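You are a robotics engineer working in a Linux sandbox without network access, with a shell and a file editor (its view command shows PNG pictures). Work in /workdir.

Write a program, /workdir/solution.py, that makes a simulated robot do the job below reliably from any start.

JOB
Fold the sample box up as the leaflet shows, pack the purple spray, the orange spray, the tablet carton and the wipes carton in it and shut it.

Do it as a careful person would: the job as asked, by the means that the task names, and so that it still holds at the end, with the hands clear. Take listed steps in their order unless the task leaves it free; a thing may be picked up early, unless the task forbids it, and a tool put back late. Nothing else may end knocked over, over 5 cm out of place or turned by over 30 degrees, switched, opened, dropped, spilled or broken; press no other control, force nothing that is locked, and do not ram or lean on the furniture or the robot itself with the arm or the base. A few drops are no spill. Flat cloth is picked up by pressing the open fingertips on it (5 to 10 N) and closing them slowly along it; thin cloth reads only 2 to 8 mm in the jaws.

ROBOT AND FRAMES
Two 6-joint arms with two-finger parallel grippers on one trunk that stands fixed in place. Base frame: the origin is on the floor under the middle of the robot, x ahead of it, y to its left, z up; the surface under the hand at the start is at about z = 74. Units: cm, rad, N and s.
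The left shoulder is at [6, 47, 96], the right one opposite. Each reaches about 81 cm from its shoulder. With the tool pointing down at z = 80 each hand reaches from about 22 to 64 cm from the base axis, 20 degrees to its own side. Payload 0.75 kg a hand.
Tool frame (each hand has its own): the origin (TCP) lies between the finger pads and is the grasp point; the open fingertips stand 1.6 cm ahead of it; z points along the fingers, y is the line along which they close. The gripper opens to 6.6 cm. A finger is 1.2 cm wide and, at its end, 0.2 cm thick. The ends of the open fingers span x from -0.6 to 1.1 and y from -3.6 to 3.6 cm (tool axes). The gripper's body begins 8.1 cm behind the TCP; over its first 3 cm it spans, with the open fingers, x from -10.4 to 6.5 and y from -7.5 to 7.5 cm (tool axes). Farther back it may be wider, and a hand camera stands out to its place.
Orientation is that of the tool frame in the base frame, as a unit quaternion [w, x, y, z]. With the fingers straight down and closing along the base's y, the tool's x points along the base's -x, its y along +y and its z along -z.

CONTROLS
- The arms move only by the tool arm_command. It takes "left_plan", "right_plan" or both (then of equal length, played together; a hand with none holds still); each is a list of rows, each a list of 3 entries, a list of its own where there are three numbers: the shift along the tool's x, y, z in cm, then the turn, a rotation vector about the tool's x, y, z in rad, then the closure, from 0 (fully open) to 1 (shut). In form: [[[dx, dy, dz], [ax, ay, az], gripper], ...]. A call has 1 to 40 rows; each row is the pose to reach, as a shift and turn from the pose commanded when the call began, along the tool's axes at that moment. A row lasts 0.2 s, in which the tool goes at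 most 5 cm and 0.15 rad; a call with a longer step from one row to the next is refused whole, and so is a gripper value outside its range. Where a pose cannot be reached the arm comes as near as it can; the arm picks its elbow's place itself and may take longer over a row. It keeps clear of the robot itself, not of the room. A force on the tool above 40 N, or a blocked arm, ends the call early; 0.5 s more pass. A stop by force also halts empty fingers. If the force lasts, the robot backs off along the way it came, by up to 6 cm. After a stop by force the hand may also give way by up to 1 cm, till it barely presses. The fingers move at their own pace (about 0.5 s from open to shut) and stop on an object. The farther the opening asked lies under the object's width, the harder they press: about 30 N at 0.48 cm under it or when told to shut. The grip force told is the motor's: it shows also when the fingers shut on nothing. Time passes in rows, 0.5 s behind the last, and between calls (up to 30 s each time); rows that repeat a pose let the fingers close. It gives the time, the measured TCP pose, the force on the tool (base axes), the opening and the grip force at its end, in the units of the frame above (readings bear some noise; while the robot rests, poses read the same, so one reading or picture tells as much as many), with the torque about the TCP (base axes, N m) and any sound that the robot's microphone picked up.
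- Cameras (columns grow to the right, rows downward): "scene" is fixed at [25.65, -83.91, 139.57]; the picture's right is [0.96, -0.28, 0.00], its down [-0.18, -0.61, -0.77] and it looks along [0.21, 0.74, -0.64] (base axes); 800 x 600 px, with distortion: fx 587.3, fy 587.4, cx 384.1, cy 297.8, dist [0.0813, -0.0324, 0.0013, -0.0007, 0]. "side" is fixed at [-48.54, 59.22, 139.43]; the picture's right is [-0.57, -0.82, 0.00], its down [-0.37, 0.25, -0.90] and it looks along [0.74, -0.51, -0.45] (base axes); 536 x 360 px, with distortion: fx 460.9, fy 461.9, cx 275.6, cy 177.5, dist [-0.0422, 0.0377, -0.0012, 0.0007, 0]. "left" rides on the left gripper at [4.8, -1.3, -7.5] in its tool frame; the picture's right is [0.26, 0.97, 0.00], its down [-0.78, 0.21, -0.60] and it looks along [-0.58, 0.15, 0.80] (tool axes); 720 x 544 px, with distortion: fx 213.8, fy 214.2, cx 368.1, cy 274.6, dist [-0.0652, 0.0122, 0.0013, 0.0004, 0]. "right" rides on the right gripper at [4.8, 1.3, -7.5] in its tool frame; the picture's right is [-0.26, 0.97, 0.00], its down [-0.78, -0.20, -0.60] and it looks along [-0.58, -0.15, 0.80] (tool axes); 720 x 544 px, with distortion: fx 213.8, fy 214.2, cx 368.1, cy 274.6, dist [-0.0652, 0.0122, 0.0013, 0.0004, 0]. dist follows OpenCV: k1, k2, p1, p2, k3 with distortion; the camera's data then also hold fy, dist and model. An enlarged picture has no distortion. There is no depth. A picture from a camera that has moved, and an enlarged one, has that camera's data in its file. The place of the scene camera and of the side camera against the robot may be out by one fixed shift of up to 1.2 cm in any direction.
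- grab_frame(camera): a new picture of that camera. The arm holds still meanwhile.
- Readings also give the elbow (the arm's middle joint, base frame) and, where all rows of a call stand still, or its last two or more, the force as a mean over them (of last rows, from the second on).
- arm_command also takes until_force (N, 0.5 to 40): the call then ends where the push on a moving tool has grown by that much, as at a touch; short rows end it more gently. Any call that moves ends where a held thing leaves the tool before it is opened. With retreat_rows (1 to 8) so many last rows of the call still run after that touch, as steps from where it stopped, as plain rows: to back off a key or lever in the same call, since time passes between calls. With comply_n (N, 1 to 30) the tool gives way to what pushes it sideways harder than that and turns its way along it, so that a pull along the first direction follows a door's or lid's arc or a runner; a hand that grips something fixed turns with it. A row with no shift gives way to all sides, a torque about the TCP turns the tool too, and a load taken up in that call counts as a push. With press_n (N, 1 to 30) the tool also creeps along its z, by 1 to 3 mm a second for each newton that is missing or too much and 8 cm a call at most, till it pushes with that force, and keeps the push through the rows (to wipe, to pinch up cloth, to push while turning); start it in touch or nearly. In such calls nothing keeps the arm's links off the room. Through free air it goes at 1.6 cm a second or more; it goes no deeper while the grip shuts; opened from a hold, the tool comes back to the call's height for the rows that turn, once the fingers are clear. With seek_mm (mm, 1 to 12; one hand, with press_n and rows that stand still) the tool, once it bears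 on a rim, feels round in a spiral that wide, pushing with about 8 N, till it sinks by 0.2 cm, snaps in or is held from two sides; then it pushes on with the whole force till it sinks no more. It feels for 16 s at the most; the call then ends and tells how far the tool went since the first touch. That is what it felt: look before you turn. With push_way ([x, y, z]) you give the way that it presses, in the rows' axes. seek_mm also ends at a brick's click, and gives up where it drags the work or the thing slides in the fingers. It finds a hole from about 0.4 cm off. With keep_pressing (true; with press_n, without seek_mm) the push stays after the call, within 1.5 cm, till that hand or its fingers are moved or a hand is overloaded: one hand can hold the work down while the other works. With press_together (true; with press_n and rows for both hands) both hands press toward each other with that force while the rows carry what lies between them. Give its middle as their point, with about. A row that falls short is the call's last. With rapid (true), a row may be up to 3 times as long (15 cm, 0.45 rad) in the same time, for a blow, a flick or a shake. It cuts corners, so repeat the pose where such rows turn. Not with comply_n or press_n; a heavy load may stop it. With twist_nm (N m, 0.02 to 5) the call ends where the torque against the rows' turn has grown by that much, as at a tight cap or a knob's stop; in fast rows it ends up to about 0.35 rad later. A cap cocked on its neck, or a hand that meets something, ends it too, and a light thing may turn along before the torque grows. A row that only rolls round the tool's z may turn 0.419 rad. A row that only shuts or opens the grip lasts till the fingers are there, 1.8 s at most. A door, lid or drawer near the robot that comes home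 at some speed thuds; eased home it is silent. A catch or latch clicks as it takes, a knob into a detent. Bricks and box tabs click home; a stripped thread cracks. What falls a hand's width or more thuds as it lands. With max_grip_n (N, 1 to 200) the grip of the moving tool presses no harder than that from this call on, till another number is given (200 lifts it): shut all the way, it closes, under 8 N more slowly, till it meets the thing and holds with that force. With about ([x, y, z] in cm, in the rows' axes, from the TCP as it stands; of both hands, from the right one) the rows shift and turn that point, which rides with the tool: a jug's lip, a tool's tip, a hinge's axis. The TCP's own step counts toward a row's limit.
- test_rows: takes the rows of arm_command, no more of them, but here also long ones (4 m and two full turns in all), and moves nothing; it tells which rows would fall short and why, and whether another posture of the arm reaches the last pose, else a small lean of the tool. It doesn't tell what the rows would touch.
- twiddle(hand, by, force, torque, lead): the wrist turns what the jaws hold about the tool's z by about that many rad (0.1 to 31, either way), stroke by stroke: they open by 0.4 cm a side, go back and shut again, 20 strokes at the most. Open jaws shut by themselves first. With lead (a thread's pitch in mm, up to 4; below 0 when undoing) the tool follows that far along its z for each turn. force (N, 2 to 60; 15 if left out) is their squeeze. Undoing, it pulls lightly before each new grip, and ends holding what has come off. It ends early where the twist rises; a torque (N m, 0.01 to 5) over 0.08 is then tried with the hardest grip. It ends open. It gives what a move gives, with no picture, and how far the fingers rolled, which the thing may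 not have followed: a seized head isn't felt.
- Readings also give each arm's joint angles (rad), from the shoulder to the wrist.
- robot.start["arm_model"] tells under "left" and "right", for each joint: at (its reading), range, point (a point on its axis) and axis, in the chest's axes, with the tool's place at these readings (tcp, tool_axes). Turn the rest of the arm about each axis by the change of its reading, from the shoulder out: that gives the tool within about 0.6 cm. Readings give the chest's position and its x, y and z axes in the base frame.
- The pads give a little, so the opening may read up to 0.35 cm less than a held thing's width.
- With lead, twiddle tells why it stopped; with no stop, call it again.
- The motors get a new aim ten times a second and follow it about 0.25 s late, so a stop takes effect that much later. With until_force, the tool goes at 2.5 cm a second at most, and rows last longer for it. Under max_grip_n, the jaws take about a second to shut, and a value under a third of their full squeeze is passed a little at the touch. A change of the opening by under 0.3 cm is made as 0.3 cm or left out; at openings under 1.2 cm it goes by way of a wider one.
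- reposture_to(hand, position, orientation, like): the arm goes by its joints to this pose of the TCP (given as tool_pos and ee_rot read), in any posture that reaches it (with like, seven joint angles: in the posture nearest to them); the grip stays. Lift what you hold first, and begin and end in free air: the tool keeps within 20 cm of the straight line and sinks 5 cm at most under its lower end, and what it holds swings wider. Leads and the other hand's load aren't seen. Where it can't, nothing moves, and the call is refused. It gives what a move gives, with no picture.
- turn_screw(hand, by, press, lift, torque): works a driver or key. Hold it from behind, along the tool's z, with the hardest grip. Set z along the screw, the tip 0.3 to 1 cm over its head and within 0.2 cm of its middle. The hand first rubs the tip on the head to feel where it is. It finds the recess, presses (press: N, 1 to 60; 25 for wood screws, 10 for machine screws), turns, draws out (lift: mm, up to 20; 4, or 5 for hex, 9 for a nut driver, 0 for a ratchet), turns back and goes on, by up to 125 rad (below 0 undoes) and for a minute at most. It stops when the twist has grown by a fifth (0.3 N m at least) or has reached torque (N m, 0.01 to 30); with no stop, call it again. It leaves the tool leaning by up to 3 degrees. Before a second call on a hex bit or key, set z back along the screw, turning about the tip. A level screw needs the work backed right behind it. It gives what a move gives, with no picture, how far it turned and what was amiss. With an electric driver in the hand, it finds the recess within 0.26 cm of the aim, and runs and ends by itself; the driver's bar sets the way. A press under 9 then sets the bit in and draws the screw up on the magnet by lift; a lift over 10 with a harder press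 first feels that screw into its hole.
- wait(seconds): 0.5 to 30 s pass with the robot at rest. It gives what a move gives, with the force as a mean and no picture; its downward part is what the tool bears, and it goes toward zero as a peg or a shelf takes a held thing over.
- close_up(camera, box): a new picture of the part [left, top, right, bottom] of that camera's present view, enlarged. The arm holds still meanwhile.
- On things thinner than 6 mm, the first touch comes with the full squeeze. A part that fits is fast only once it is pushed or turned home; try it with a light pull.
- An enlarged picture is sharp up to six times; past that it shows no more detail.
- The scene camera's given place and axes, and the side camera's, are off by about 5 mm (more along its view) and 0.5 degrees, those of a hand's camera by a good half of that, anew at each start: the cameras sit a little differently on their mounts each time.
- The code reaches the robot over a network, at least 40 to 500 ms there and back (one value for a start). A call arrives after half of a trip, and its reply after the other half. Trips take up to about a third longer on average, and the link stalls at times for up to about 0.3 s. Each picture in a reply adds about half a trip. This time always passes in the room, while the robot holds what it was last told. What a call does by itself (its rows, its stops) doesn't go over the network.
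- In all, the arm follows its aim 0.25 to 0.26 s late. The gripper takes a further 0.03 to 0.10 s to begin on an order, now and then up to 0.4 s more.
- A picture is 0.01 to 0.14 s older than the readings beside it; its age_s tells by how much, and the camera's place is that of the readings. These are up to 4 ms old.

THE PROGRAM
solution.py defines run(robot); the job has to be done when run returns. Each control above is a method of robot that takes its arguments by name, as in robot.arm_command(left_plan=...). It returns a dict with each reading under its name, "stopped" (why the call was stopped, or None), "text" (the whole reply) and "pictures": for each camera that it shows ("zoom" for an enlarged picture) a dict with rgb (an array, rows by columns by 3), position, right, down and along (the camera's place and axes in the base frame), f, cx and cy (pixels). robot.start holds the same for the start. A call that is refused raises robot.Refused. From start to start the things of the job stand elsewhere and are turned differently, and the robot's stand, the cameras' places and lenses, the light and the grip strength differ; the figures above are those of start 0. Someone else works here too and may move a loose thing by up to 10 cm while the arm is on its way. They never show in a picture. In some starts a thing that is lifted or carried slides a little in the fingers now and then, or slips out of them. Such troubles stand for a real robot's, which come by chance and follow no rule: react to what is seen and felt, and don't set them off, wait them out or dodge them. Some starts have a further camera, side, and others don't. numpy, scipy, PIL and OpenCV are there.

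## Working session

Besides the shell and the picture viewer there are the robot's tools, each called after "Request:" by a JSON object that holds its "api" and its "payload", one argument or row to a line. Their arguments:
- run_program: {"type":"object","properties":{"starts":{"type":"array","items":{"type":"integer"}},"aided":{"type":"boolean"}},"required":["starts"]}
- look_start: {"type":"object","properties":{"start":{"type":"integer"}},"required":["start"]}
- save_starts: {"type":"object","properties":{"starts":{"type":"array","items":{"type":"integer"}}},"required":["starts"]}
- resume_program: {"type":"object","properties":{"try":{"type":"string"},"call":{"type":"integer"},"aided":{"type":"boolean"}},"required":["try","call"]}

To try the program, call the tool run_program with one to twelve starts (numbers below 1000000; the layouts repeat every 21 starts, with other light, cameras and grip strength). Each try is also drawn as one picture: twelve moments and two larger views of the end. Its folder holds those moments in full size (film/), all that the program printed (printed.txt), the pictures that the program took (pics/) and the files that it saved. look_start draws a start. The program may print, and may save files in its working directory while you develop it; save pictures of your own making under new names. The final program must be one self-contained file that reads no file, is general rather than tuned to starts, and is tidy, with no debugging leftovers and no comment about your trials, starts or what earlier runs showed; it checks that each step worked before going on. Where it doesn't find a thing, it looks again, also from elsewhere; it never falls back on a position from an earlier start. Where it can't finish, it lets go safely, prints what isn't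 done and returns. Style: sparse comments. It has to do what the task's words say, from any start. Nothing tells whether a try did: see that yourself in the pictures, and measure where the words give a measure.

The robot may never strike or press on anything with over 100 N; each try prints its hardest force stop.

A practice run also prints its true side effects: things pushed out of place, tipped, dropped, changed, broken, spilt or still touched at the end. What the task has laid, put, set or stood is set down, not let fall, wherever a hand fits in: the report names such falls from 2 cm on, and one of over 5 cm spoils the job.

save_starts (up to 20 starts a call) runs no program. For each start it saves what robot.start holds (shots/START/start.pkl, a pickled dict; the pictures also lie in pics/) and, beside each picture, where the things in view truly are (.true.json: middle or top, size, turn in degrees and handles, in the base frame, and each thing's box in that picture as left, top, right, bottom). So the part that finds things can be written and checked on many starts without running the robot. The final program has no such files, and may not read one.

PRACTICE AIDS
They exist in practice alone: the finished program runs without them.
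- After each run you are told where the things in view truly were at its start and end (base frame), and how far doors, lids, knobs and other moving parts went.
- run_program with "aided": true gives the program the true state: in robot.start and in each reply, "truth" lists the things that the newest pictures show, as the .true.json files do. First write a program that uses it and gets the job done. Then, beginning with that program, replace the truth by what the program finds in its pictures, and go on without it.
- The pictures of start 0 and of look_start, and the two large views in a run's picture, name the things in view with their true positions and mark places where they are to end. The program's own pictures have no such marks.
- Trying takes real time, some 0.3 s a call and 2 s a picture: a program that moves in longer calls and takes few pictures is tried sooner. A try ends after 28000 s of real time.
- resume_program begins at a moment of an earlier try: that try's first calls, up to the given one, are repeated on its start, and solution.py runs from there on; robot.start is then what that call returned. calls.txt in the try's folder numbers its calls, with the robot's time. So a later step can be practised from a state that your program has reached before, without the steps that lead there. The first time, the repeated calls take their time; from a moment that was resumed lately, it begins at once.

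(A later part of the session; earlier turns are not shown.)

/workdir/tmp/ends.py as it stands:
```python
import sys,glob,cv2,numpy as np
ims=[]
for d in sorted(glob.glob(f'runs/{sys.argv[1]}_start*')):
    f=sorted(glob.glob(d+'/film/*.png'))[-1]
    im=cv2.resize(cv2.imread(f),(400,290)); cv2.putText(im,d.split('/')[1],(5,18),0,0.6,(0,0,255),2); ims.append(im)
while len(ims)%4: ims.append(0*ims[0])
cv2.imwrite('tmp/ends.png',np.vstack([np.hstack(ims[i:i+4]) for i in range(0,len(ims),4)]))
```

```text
truly, at the end (base frame, cm): sample box middle [32.8, -0.7, 74.1], turned 170.0 degrees; purple spray middle [33.0, -6.9, 75.9], turned -102.0 degrees; orange spray middle [34.0, -2.6, 75.9], turned 84.0 degrees; tablet carton middle [29.8, 2.1, 75.4], turned -100.0 degrees; bottle rest middle [34.4, 17.6, 74.6], turned 176.0 degrees; sample box back wall middle [31.4, -8.8, 76.6], turned to 88.3 degrees (shut 90.0, open 0.0); sample box wall top middle [34.3, 7.0, 79.0], turned to 83.4 degrees (shut 90.0, open 0.0); sample box right back ear middle [24.6, -7.2, 76.6], turned to 89.7 degrees (shut 90.0, open 0.0); sample box front wall middle [34.3, 7.3, 76.6], turned to 89.4 degrees (shut 90.0, open 0.0); sample box inner wall middle [34.2, 6.6, 76.7], turned to 95.7 degrees (shut 90.0, open 0.0); sample box lid flap middle [34.1, 6.2, 76.7], turned to 87.1 degrees (shut 90.0, open 0.0); sample box lid middle [32.7, -1.4, 78.8], turned to 92.7 degrees (shut 90.0, open 0.0); sample box right side middle [23.3, 1.0, 76.6], turned to 89.3 degrees (shut 90.0, open 0.0); sample box right lid wing middle [23.7, 0.6, 77.0], turned to 89.3 degrees (shut 90.0, open 0.0); sample box left lid wing middle [41.8, -2.8, 77.0], turned to 89.3 degrees (shut 90.0, open 0.0); folded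 teal t-shirt middle [47.6, -67.0, 76.9], turned -89.0 degrees
truly, parts that move: sample box right side turns from 90 (shut) to 0 (open) degrees: 0 at the start, 0 to 160.8 on the way, 89.3 at the end; sample box right back ear turns from 90 (shut) to 0 (open) degrees: 0 at the start, -77.6 to 172 on the way, 89.7 at the end; sample box back wall turns from 90 (shut) to 0 (open) degrees: -0 at the start, -0.4 to 90.5 on the way, 88.3 at the end; sample box right front ear turns from 90 (shut) to 0 (open) degrees: -0 at the start, -77.6 to 164.3 on the way, 89.6 at the end; sample box front wall turns from 90 (shut) to 0 (open) degrees: -0 at the start, -0 to 90.6 on the way, 89.4 at the end; sample box wall top turns from 90 (shut) to 0 (open) degrees: -0 at the start, -0 to 97.8 on the way, 83.4 at the end; sample box right lid wing turns from 90 (shut) to 0 (open) degrees: 0 at the start, 0 to 154.3 on the way, 89.3 at the end; sample box lid turns from 90 (shut) to 0 (open) degrees: 0 at the start, -1.4 to 92.7 on the way, 92.7 at the end
a move would fall short: right hand would fall short: row 3 (row 3: the arm would meet the robot's body; short by 1.3 cm and 0.017 rad; another posture of the arm reaches the last pose)
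the box is folded, packed and shut

start 161: the program ran to its end; ended at 1597 s after 1462 calls; force stops 0; side effects: none; picture: runs/136_start161/film.png
truly, at the start (base frame, cm): sample box middle [41.8, -18.6, 74.1], turned 169.0 degrees; purple spray middle [37.3, 20.3, 76.1], turned -114.0 degrees; sample box inside top [41.7, -18.7, 74.3], turned 169.0 degrees; orange spray middle [34.7, 14.4, 76.1], turned -114.0 degrees; tablet carton middle [51.3, 12.2, 75.1], turned 44.0 degrees; wipes carton middle [63.4, 20.3, 75.0], turned -109.0 degrees; sample box right side middle [29.9, -16.4, 74.1], turned to 0.0 degrees (shut 90.0, open 0.0); sample box right front ear middle [31.9, -5.8, 74.1], turned to -0.0 degrees (shut 90.0, open 0.0); bottle rest middle [35.9, 17.4, 74.6], turned -114.0 degrees; sample box front wall middle [43.7, -8.2, 74.1], turned to -0.0 degrees (shut 90.0, open 0.0); sample box wall top middle [44.2, -5.5, 74.1], turned to -0.0 degrees (shut 90.0, open 0.0); sample box right back ear middle [28.0, -26.7, 74.1], turned to 0.0 degrees (shut 90.0, open 0.0); sample box inner wall middle [44.7, -2.8, 74.1], turned to 0.0 degrees (shut 90.0, open 0.0); sample box back wall middle [39.8, -29.0, 74.1], turned to -0.0 degrees (shut 90.0, open 0.0); sample box left side middle [53.6, -20.8, 74.1], turned to 0.0 degrees (shut 90.0, open 0.0); sample box left front ear middle [55.6, -10.2, 74.1], turned to -0.0 degrees (shut 90.0, open 0.0)
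truly, at the end (base frame, cm): sample box middle [32.0, 0.6, 74.1], turned 168.0 degrees; sample box inside top [31.9, 0.4, 74.3], turned 168.0 degrees; orange spray middle [33.7, -1.4, 75.9], turned 79.0 degrees; tablet carton middle [28.8, 3.6, 75.4], turned 78.0 degrees; wipes carton middle [36.0, 2.8, 75.3], turned 168.0 degrees; bottle rest middle [36.1, 17.4, 74.6], turned -114.0 degrees; sample box wall top middle [33.6, 8.3, 79.0], turned to 85.3 degrees (shut 90.0, open 0.0); sample box front wall middle [33.7, 8.6, 76.6], turned to 89.4 degrees (shut 90.0, open 0.0); sample box back wall middle [30.3, -7.5, 76.6], turned to 87.4 degrees (shut 90.0, open 0.0); sample box inner wall middle [33.5, 7.9, 76.6], turned to 93.9 degrees (shut 90.0, open 0.0); sample box lid flap middle [33.4, 7.5, 76.6], turned to 85.8 degrees (shut 90.0, open 0.0); sample box right side middle [22.5, 2.6, 76.6], turned to 89.4 degrees (shut 90.0, open 0.0); sample box right lid wing middle [22.9, 2.1, 76.9], turned to 89.5 degrees (shut 90.0, open 0.0); sample box lid middle [31.8, -0.1, 78.8], turned to 93.9 degrees (shut 90.0, open 0.0); sample box left lid wing middle [41.0, -1.7, 76.9], turned to 87.8 degrees (shut 90.0, open 0.0); folded teal t-shirt middle [47.6, -67.0, 76.9], turned -89.0 degrees
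truly, parts that move: sample box right side turns from 90 (shut) to 0 (open) degrees: 0 at the start, 0 to 160.3 on the way, 89.4 at the end; sample box right front ear turns from 90 (shut) to 0 (open) degrees: -0 at the start, -75.4 to 164.5 on the way, 89.6 at the end; sample box front wall turns from 90 (shut) to 0 (open) degrees: -0 at the start, -0.1 to 90.6 on the way, 89.4 at the end; sample box wall top turns from 90 (shut) to 0 (open) degrees: -0 at the start, -0 to 97.9 on the way, 85.3 at the end; sample box right back ear turns from 90 (shut) to 0 (open) degrees: 0 at the start, -75.4 to 172 on the way, 89.4 at the end; sample box inner wall turns from 90 (shut) to 0 (open) degrees: 0 at the start, 0 to 110.7 on the way, 93.9 at the end; sample box back wall turns from 90 (shut) to 0 (open) degrees: -0 at the start, -0.4 to 90.5 on the way, 87.4 at the end; sample box left side turns from 90 (shut) to 0 (open) degrees: 0 at the start, 0 to 161.4 on the way, 89.4 at the end
the box is folded, packed and shut

start 163: the program ran to its end; ended at 1991 s after 1470 calls; force stops 4, the hardest at 40 N; side effects: none; picture: runs/136_start163/film.png
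truly, at the start (base frame, cm): sample box middle [41.3, -4.1, 74.2], turned 176.0 degrees; purple spray middle [40.2, 25.5, 76.1], turned -78.0 degrees; sample box inside top [41.3, -4.3, 74.3], turned 176.0 degrees; orange spray middle [41.4, 19.3, 76.1], turned -78.0 degrees; tablet carton middle [54.9, 23.1, 75.1], turned -90.0 degrees; wipes carton middle [62.2, 25.3, 75.0], turned 104.0 degrees; sample box right side middle [29.2, -3.4, 74.2], turned to -0.0 degrees (shut 90.0, open 0.0); bottle rest middle [40.8, 22.4, 74.6], turned -78.0 degrees; sample box right front ear middle [29.9, 7.3, 74.1], turned to -0.0 degrees (shut 90.0, open 0.0); sample box right back ear middle [28.6, -13.9, 74.2], turned to 0.0 degrees (shut 90.0, open 0.0); sample box front wall middle [41.9, 6.4, 74.1], turned to -0.0 degrees (shut 90.0, open 0.0); sample box wall top middle [42.1, 9.2, 74.1], turned to 0.0 degrees (shut 90.0, open 0.0); sample box back wall middle [40.6, -14.7, 74.1], turned to -0.0 degrees (shut 90.0, open 0.0); sample box inner wall middle [42.3, 11.9, 74.1], turned to 0.0 degrees (shut 90.0, open 0.0); sample box right lid wing middle [29.0, -24.3, 74.1], turned to 0.0 degrees (shut 90.0, open 0.0); sample box left side middle [53.3, -4.9, 74.2], turned to -0.0 degrees (shut 90.0, open 0.0)
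truly, at the end (base frame, cm): sample box middle [36.1, 3.7, 74.1], turned -179.0 degrees; bottle rest middle [40.8, 22.5, 74.6], turned -79.0 degrees; sample box wall top middle [36.0, 11.6, 79.0], turned to 85.9 degrees (shut 90.0, open 0.0); sample box right front ear middle [29.3, 11.5, 76.5], turned to 89.6 degrees (shut 90.0, open 0.0); sample box front wall middle [36.0, 11.9, 76.6], turned to 89.4 degrees (shut 90.0, open 0.0); sample box inner wall middle [36.0, 11.2, 76.6], turned to 93.2 degrees (shut 90.0, open 0.0); sample box lid flap middle [36.0, 10.7, 76.6], turned to 85.8 degrees (shut 90.0, open 0.0); sample box left front ear middle [42.8, 11.7, 76.6], turned to 89.6 degrees (shut 90.0, open 0.0); sample box right side middle [26.5, 3.6, 76.6], turned to 90.5 degrees (shut 90.0, open 0.0); sample box right lid wing middle [26.9, 3.1, 76.9], turned to 90.1 degrees (shut 90.0, open 0.0); sample box right back ear middle [29.3, -4.2, 76.5], turned to 89.6 degrees (shut 90.0, open 0.0); sample box lid middle [36.1, 3.0, 78.8], turned to 93.9 degrees (shut 90.0, open 0.0); sample box back wall middle [36.2, -4.5, 76.6], turned to 87.5 degrees (shut 90.0, open 0.0); folded teal t-shirt middle [52.7, -62.0, 76.9], turned -89.0 degrees; sample box left back ear middle [43.2, -4.0, 76.6], turned to 89.4 degrees (shut 90.0, open 0.0); folded teal t-shirt middle [52.2, -61.8, 74.9], turned -91.0 degrees
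truly, parts that move: sample box right side turns from 90 (shut) to 0 (open) degrees: -0 at the start, -0 to 161.6 on the way, 90.5 at the end; sample box right front ear turns from 90 (shut) to 0 (open) degrees: -0 at the start, -78.9 to 171.8 on the way, 89.6 at the end; sample box right back ear turns from 90 (shut) to 0 (open) degrees: 0 at the start, -78.9 to 170.9 on the way, 89.6 at the end; sample box front wall turns from 90 (shut) to 0 (open) degrees: -0 at the start, -4.4 to 90.6 on the way, 89.4 at the end; sample box wall top turns from 90 (shut) to 0 (open) degrees: 0 at the start, -0.2 to 97.4 on the way, 85.9 at the end; sample box back wall turns from 90 (shut) to 0 (open) degrees: -0 at the start, -1.8 to 90.5 on the way, 87.5 at the end; sample box inner wall turns from 90 (shut) to 0 (open) degrees: 0 at the start, 0 to 109.6 on the way, 93.2 at the end; sample box right lid wing turns from 90 (shut) to 0 (open) degrees: 0 at the start, 0 to 166.7 on the way, 90.1 at the end
stopped in row 6 (right hand): the force on the tool passed its limit at 40 N
stopped in row 2 (right hand): the force on the tool passed its limit at 40 N
stopped in row 19 (right hand): the force on the tool passed its limit at 40 N
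stopped in row 19 (right hand): the force on the tool passed its limit at 40 N
the box is folded, packed and shut

start 170: the program ran to its end; ended at 1776 s after 1503 calls; force stops 0; side effects: none; picture: runs/136_start170/film.png
truly, at the start (base frame, cm): sample box middle [44.7, -5.1, 74.1], turned -178.0 degrees; purple spray middle [37.3, 22.3, 76.1], turned -3.0 degrees; sample box inside top [44.7, -5.3, 74.3], turned -178.0 degrees; orange spray middle [43.7, 21.9, 76.1], turned -3.0 degrees; tablet carton middle [63.2, 12.3, 75.1], turned 94.0 degrees; wipes carton middle [63.1, 21.2, 75.0], turned 13.0 degrees; sample box right side middle [32.7, -5.5, 74.1], turned to 0.0 degrees (shut 90.0, open 0.0); sample box right back ear middle [33.0, -16.0, 74.1], turned to 0.0 degrees (shut 90.0, open 0.0); sample box right front ear middle [32.4, 5.3, 74.1], turned to -0.0 degrees (shut 90.0, open 0.0); sample box back wall middle [45.0, -15.7, 74.1], turned to -0.0 degrees (shut 90.0, open 0.0); sample box front wall middle [44.5, 5.4, 74.1], turned to -0.0 degrees (shut 90.0, open 0.0); sample box wall top middle [44.4, 8.2, 74.1], turned to -0.0 degrees (shut 90.0, open 0.0); sample box right lid wing middle [34.3, -26.4, 74.1], turned to 0.0 degrees (shut 90.0, open 0.0); sample box inner wall middle [44.3, 10.9, 74.1], turned to 0.0 degrees (shut 90.0, open 0.0); sample box lid middle [45.3, -25.8, 74.1], turned to 0.0 degrees (shut 90.0, open 0.0); bottle rest middle [40.5, 22.0, 74.6], turned -3.0 degrees
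truly, at the end (base frame, cm): sample box middle [38.9, 3.0, 74.1], turned 179.0 degrees; purple spray middle [40.1, -2.4, 75.9], turned -92.0 degrees; sample box inside top [38.9, 2.8, 74.3], turned 179.0 degrees; orange spray middle [40.8, 0.8, 75.9], turned 88.0 degrees; tablet carton middle [35.6, 5.5, 75.4], turned 178.0 degrees; wipes carton middle [42.7, 5.3, 75.3], turned -92.0 degrees; bottle rest middle [40.3, 21.9, 74.6], turned -3.0 degrees; sample box wall top middle [39.0, 10.9, 79.0], turned to 79.9 degrees (shut 90.0, open 0.0); sample box front wall middle [39.0, 11.2, 76.6], turned to 89.5 degrees (shut 90.0, open 0.0); sample box inner wall middle [39.0, 10.5, 76.7], turned to 99.3 degrees (shut 90.0, open 0.0); sample box lid flap middle [39.0, 10.1, 76.7], turned to 88.0 degrees (shut 90.0, open 0.0); sample box right back ear middle [31.7, -4.7, 76.6], turned to 89.5 degrees (shut 90.0, open 0.0); sample box right side middle [29.2, 3.2, 76.6], turned to 89.3 degrees (shut 90.0, open 0.0); sample box right lid wing middle [29.7, 2.9, 77.0], turned to 90.2 degrees (shut 90.0, open 0.0); sample box back wall middle [38.7, -5.2, 76.6], turned to 89.2 degrees (shut 90.0, open 0.0); sample box lid middle [38.9, 2.4, 78.8], turned to 91.9 degrees (shut 90.0, open 0.0)
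truly, parts that move: sample box right side turns from 90 (shut) to 0 (open) degrees: 0 at the start, 0 to 161.7 on the way, 89.3 at the end; sample box right back ear turns from 90 (shut) to 0 (open) degrees: 0 at the start, -78.9 to 169.5 on the way, 89.5 at the end; sample box right front ear turns from 90 (shut) to 0 (open) degrees: -0 at the start, -78.9 to 165 on the way, 89.6 at the end; sample box back wall turns from 90 (shut) to 0 (open) degrees: -0 at the start, -0.2 to 90.5 on the way, 89.2 at the end; sample box front wall turns from 90 (shut) to 0 (open) degrees: -0 at the start, -1.3 to 90.6 on the way, 89.5 at the end; sample box wall top turns from 90 (shut) to 0 (open) degrees: -0 at the start, -0 to 97.9 on the way, 79.9 at the end; sample box right lid wing turns from 90 (shut) to 0 (open) degrees: 0 at the start, 0 to 165.7 on the way, 90.2 at the end; sample box inner wall turns from 90 (shut) to 0 (open) degrees: 0 at the start, 0 to 110.1 on the way, 99.3 at the end
the wipes carton is not between the fingers
the box is folded, packed and shut

start 187: the program ran to its end; ended at 2289 s after 1587 calls; force stops 1, the hardest at 40 N; side effects: none; picture: runs/136_start187/film.png
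truly, at the start (base frame, cm): sample box middle [35.3, -6.8, 74.1], turned -149.0 degrees; purple spray middle [33.6, 24.0, 76.1], turned 180.0 degrees; sample box inside top [35.4, -6.9, 74.3], turned -149.0 degrees; orange spray middle [27.2, 24.0, 76.1], turned 180.0 degrees; tablet carton middle [59.2, 17.9, 75.1], turned 53.0 degrees; wipes carton middle [46.8, 19.5, 75.0], turned 164.0 degrees; sample box front wall middle [29.9, 2.3, 74.1], turned to -0.0 degrees (shut 90.0, open 0.0); sample box left side middle [45.7, -0.6, 74.1], turned to 0.0 degrees (shut 90.0, open 0.0); sample box wall top middle [28.5, 4.7, 74.1], turned to -0.0 degrees (shut 90.0, open 0.0); sample box back wall middle [40.7, -15.9, 74.1], turned to -0.0 degrees (shut 90.0, open 0.0); sample box right side middle [24.9, -13.0, 74.1], turned to 0.0 degrees (shut 90.0, open 0.0); sample box inner wall middle [27.1, 7.0, 74.1], turned to 0.0 degrees (shut 90.0, open 0.0); sample box left front ear middle [40.2, 8.6, 74.1], turned to -0.0 degrees (shut 90.0, open 0.0); sample box right front ear middle [19.4, -3.7, 74.1], turned to -0.0 degrees (shut 90.0, open 0.0); bottle rest middle [30.4, 24.0, 74.6], turned 180.0 degrees; sample box left back ear middle [51.0, -9.7, 74.1], turned to 0.0 degrees (shut 90.0, open 0.0)
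truly, at the end (base frame, cm): sample box middle [36.2, 4.3, 74.1], turned -180.0 degrees; bottle rest middle [29.7, 24.0, 74.6], turned -179.0 degrees; sample box wall top middle [36.1, 12.1, 79.0], turned to 83.1 degrees (shut 90.0, open 0.0); sample box right front ear middle [29.4, 12.1, 76.6], turned to 89.6 degrees (shut 90.0, open 0.0); sample box front wall middle [36.1, 12.5, 76.6], turned to 89.4 degrees (shut 90.0, open 0.0); sample box inner wall middle [36.1, 11.7, 76.7], turned to 96.0 degrees (shut 90.0, open 0.0); sample box lid flap middle [36.1, 11.4, 76.7], turned to 88.5 degrees (shut 90.0, open 0.0); folded teal t-shirt middle [42.6, -62.0, 76.9], turned -89.0 degrees; folded teal t-shirt middle [42.2, -61.8, 74.9], turned -91.0 degrees; sample box right side middle [26.5, 4.2, 76.6], turned to 89.3 degrees (shut 90.0, open 0.0); sample box right lid wing middle [27.0, 3.9, 76.9], turned to 89.2 degrees (shut 90.0, open 0.0); sample box right back ear middle [29.3, -3.6, 76.6], turned to 89.5 degrees (shut 90.0, open 0.0); sample box lid middle [36.2, 3.7, 78.8], turned to 91.6 degrees (shut 90.0, open 0.0); sample box back wall middle [36.3, -3.9, 76.6], turned to 89.5 degrees (shut 90.0, open 0.0); sample box left lid wing middle [45.4, 4.1, 76.9], turned to 90.2 degrees (shut 90.0, open 0.0); sample box left side middle [45.9, 4.4, 76.6], turned to 89.3 degrees (shut 90.0, open 0.0)
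truly, parts that move: sample box front wall turns from 90 (shut) to 0 (open) degrees: -0 at the start, -2.2 to 90.7 on the way, 89.4 at the end; sample box left side turns from 90 (shut) to 0 (open) degrees: 0 at the start, 0 to 149.3 on the way, 89.3 at the end; sample box wall top turns from 90 (shut) to 0 (open) degrees: -0 at the start, -0 to 97.7 on the way, 83.1 at the end; sample box back wall turns from 90 (shut) to 0 (open) degrees: -0 at the start, -1.2 to 90.5 on the way, 89.5 at the end; sample box right side turns from 90 (shut) to 0 (open) degrees: 0 at the start, 0 to 160.8 on the way, 89.3 at the end; sample box inner wall turns from 90 (shut) to 0 (open) degrees: 0 at the start, 0 to 109.2 on the way, 96 at the end; sample box left front ear turns from 90 (shut) to 0 (open) degrees: -0 at the start, -30.6 to 163.1 on the way, 89.8 at the end; sample box right front ear turns from 90 (shut) to 0 (open) degrees: -0 at the start, -78.2 to 172 on the way, 89.6 at the end
stopped in row 3 (right hand): the force on the tool passed its limit at 40 N
the box is folded, packed and shut
```

```bash
cd /workdir; cmp solution.py tmp/final_135.py && echo same; python3 -m py_compile solution.py && echo compiles; wc -l solution.py; python3 tmp/ends.py 136; ls -la tmp/ends.png
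```

```text
same
compiles
2466 solution.py
-rw-r--r-- 1 agent agent 1151321 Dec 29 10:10 tmp/ends.png
```

View /workdir/tmp/ends.png

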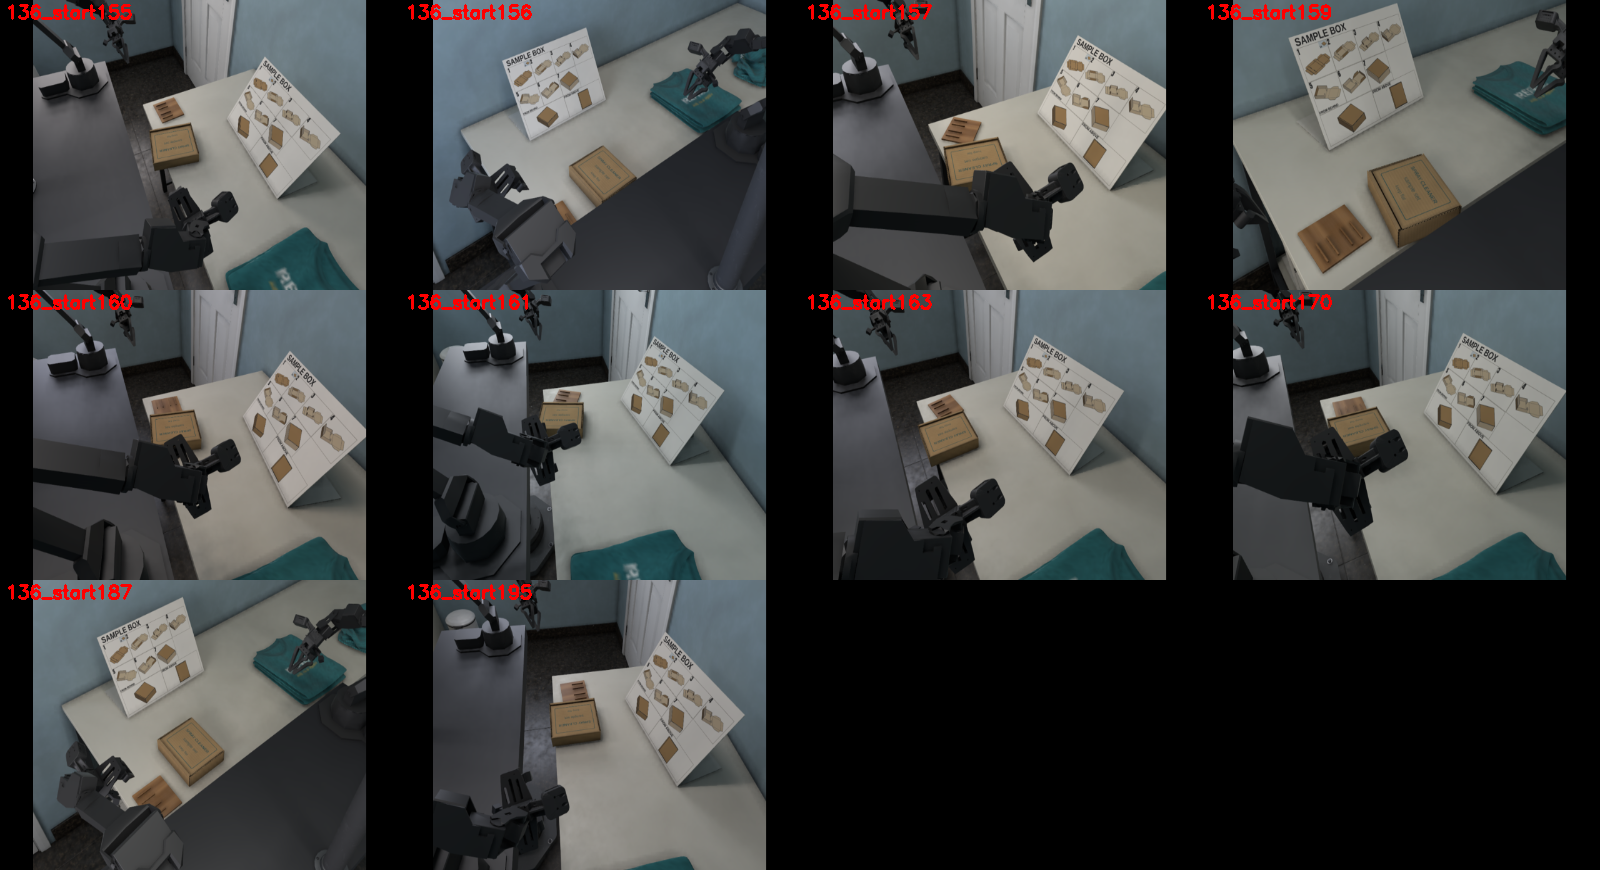

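```bash
cd /workdir; cat tmp/ends.py | head -30; ls; ls -d */*start* 2>/dev/null | sed 's/.*start//' | sort -n | uniq | tr '\n' ' '
```

```text
import sys,glob,cv2,numpy as np
ims=[]
for d in sorted(glob.glob(f'runs/{sys.argv[1]}_start*')):
    f=sorted(glob.glob(d+'/film/*.png'))[-1]
    im=cv2.resize(cv2.imread(f),(400,290)); cv2.putText(im,d.split('/')[1],(5,18),0,0.6,(0,0,255),2); ims.append(im)
while len(ims)%4: ims.append(0*ims[0])
cv2.imwrite('tmp/ends.png',np.vstack([np.hstack(ims[i:i+4]) for i in range(0,len(ims),4)]))
__pycache__
b.sh
build.sh
exp
final.sh
fuzz.py
fuzz.sh
lg.py
lib.sh
mkres.py
mock.py
mocks.sh
peak.sh
pics
runs
shots
solution.py
src
start0
tmp
tools_montage.py
0 1 2 3 4 5 6 9 11 13 14 16 19 20 21 22 23 24 25 26 27 28 29 30 31 32 33 34 35 36 37 38 39 40 42 43 44 45 46 47 48 49 50 51 52 53 54 55 56 57 58 59 60 61 63 64 65 66 67 68 69 70 71 72 73 74 75 76 77 78 79 80 81 82 84 85 86 87 88 89 90 91 92 93 94 95 96 97 98 99 100 101 102 103 105 106 107 108 109 110 111 112 113 114 115 116 117 118 119 120 121 122 123 124 125 126 127 128 129 130 131 132 133 134 135 136 137 138 139 140 141 142 143 144 145 146 147 148 149 150 151 152 153 154 155 156 157 158 159 160 161 163 166 170 174 187 195 1061 2005 2013 2023 2037 2039 2041 2045 2049 2073 
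```

Request:
{"api": "run_program", "payload": {
  "starts": [70421]
}}

```text
start 70421: the program ran to its end; ended at 1588 s after 1494 calls; force stops 3, the hardest at 40 N; side effects: none; picture: runs/137_start70421/film.png
truly, at the start (base frame, cm): sample box middle [44.4, -7.2, 74.1], turned 161.0 degrees; purple spray middle [40.3, 26.4, 76.1], turned -87.0 degrees; sample box inside top [44.3, -7.4, 74.3], turned 161.0 degrees; orange spray middle [40.6, 20.0, 76.1], turned -87.0 degrees; tablet carton middle [56.6, 18.7, 75.1], turned -26.0 degrees; wipes carton middle [66.6, 26.8, 75.0], turned -105.0 degrees; sample box right side middle [32.9, -3.4, 74.1], turned to 0.0 degrees (shut 90.0, open 0.0); sample box right back ear middle [29.6, -13.4, 74.1], turned to 0.0 degrees (shut 90.0, open 0.0); sample box right front ear middle [36.4, 6.8, 74.1], turned to -0.0 degrees (shut 90.0, open 0.0); sample box back wall middle [41.0, -17.3, 74.1], turned to -0.0 degrees (shut 90.0, open 0.0); sample box right lid wing middle [27.2, -23.6, 74.1], turned to 0.0 degrees (shut 90.0, open 0.0); sample box front wall middle [47.7, 2.8, 74.1], turned to -0.0 degrees (shut 90.0, open 0.0); sample box lid middle [37.8, -26.8, 74.1], turned to 0.0 degrees (shut 90.0, open 0.0); bottle rest middle [40.4, 23.1, 74.6], turned -87.0 degrees; sample box wall top middle [48.6, 5.4, 74.1], turned to -0.0 degrees (shut 90.0, open 0.0); sample box inner wall middle [49.5, 7.9, 74.1], turned to -0.0 degrees (shut 90.0, open 0.0)
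truly, at the end (base frame, cm): sample box middle [36.5, 1.2, 74.1], turned 168.0 degrees; purple spray middle [35.6, -4.7, 75.9], turned 76.0 degrees; orange spray middle [35.7, -1.0, 75.8], turned -102.0 degrees; tablet carton middle [33.6, 4.1, 75.4], turned -103.0 degrees; wipes carton middle [40.7, 3.4, 75.3], turned 168.0 degrees; bottle rest middle [40.3, 23.6, 74.6], turned -87.0 degrees; sample box wall top middle [38.2, 8.8, 79.0], turned to 88.9 degrees (shut 90.0, open 0.0); sample box front wall middle [38.3, 9.1, 76.6], turned to 89.4 degrees (shut 90.0, open 0.0); sample box inner wall middle [38.1, 8.5, 76.6], turned to 90.3 degrees (shut 90.0, open 0.0); sample box lid flap middle [38.0, 8.0, 76.6], turned to 86.4 degrees (shut 90.0, open 0.0); sample box back wall middle [34.8, -6.9, 76.6], turned to 88.1 degrees (shut 90.0, open 0.0); sample box right back ear middle [28.1, -5.0, 76.6], turned to 90.0 degrees (shut 90.0, open 0.0); sample box left back ear middle [41.7, -8.0, 76.6], turned to 89.4 degrees (shut 90.0, open 0.0); sample box right side middle [27.1, 3.2, 76.6], turned to 89.4 degrees (shut 90.0, open 0.0); sample box right lid wing middle [27.5, 2.7, 76.9], turned to 90.4 degrees (shut 90.0, open 0.0); sample box lid middle [36.4, 0.5, 78.7], turned to 93.4 degrees (shut 90.0, open 0.0)
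truly, parts that move: sample box right side turns from 90 (shut) to 0 (open) degrees: 0 at the start, 0 to 149.6 on the way, 89.4 at the end; sample box right back ear turns from 90 (shut) to 0 (open) degrees: 0 at the start, -31.7 to 172 on the way, 90 at the end; sample box right front ear turns from 90 (shut) to 0 (open) degrees: -0 at the start, -31.4 to 167.3 on the way, 89.6 at the end; sample box back wall turns from 90 (shut) to 0 (open) degrees: -0 at the start, -0.2 to 90.5 on the way, 88.1 at the end; sample box right lid wing turns from 90 (shut) to 0 (open) degrees: 0 at the start, 0 to 164.5 on the way, 90.4 at the end; sample box front wall turns from 90 (shut) to 0 (open) degrees: -0 at the start, -0 to 90.6 on the way, 89.4 at the end; sample box lid turns from 90 (shut) to 0 (open) degrees: 0 at the start, -1.4 to 93.4 on the way, 93.4 at the end; sample box wall top turns from 90 (shut) to 0 (open) degrees: -0 at the start, -0 to 97.4 on the way, 88.9 at the end
stopped in row 7 (right hand): the force on the tool passed its limit at 40 N
stopped in row 16 (right hand): the force on the tool passed its limit at 40 N
stopped in row 20 (right hand): the force on the tool passed its limit at 40 N
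the box is folded, packed and shut
```

View /workdir/runs/137_start70421/film.png

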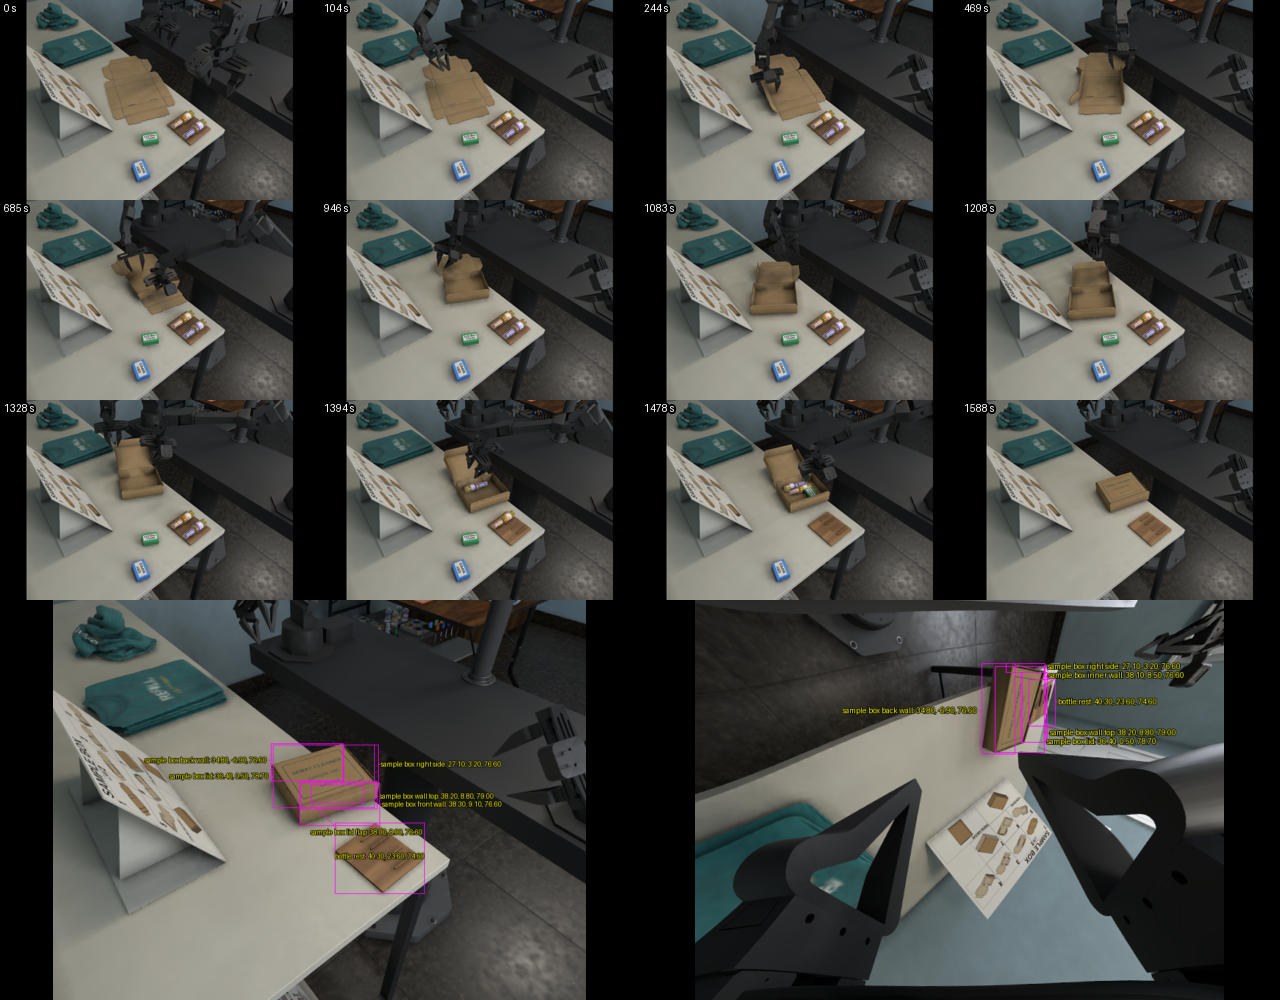

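```bash
cd /workdir; cat runs/137_start70421/printed.txt; cmp solution.py tmp/final_135.py && echo same
```

```text
stopped in row 7 (right hand): the force on the tool passed its limit at 40 N
stopped in row 16 (right hand): the force on the tool passed its limit at 40 N
stopped in row 20 (right hand): the force on the tool passed its limit at 40 N
the box is folded, packed and shut
same
```

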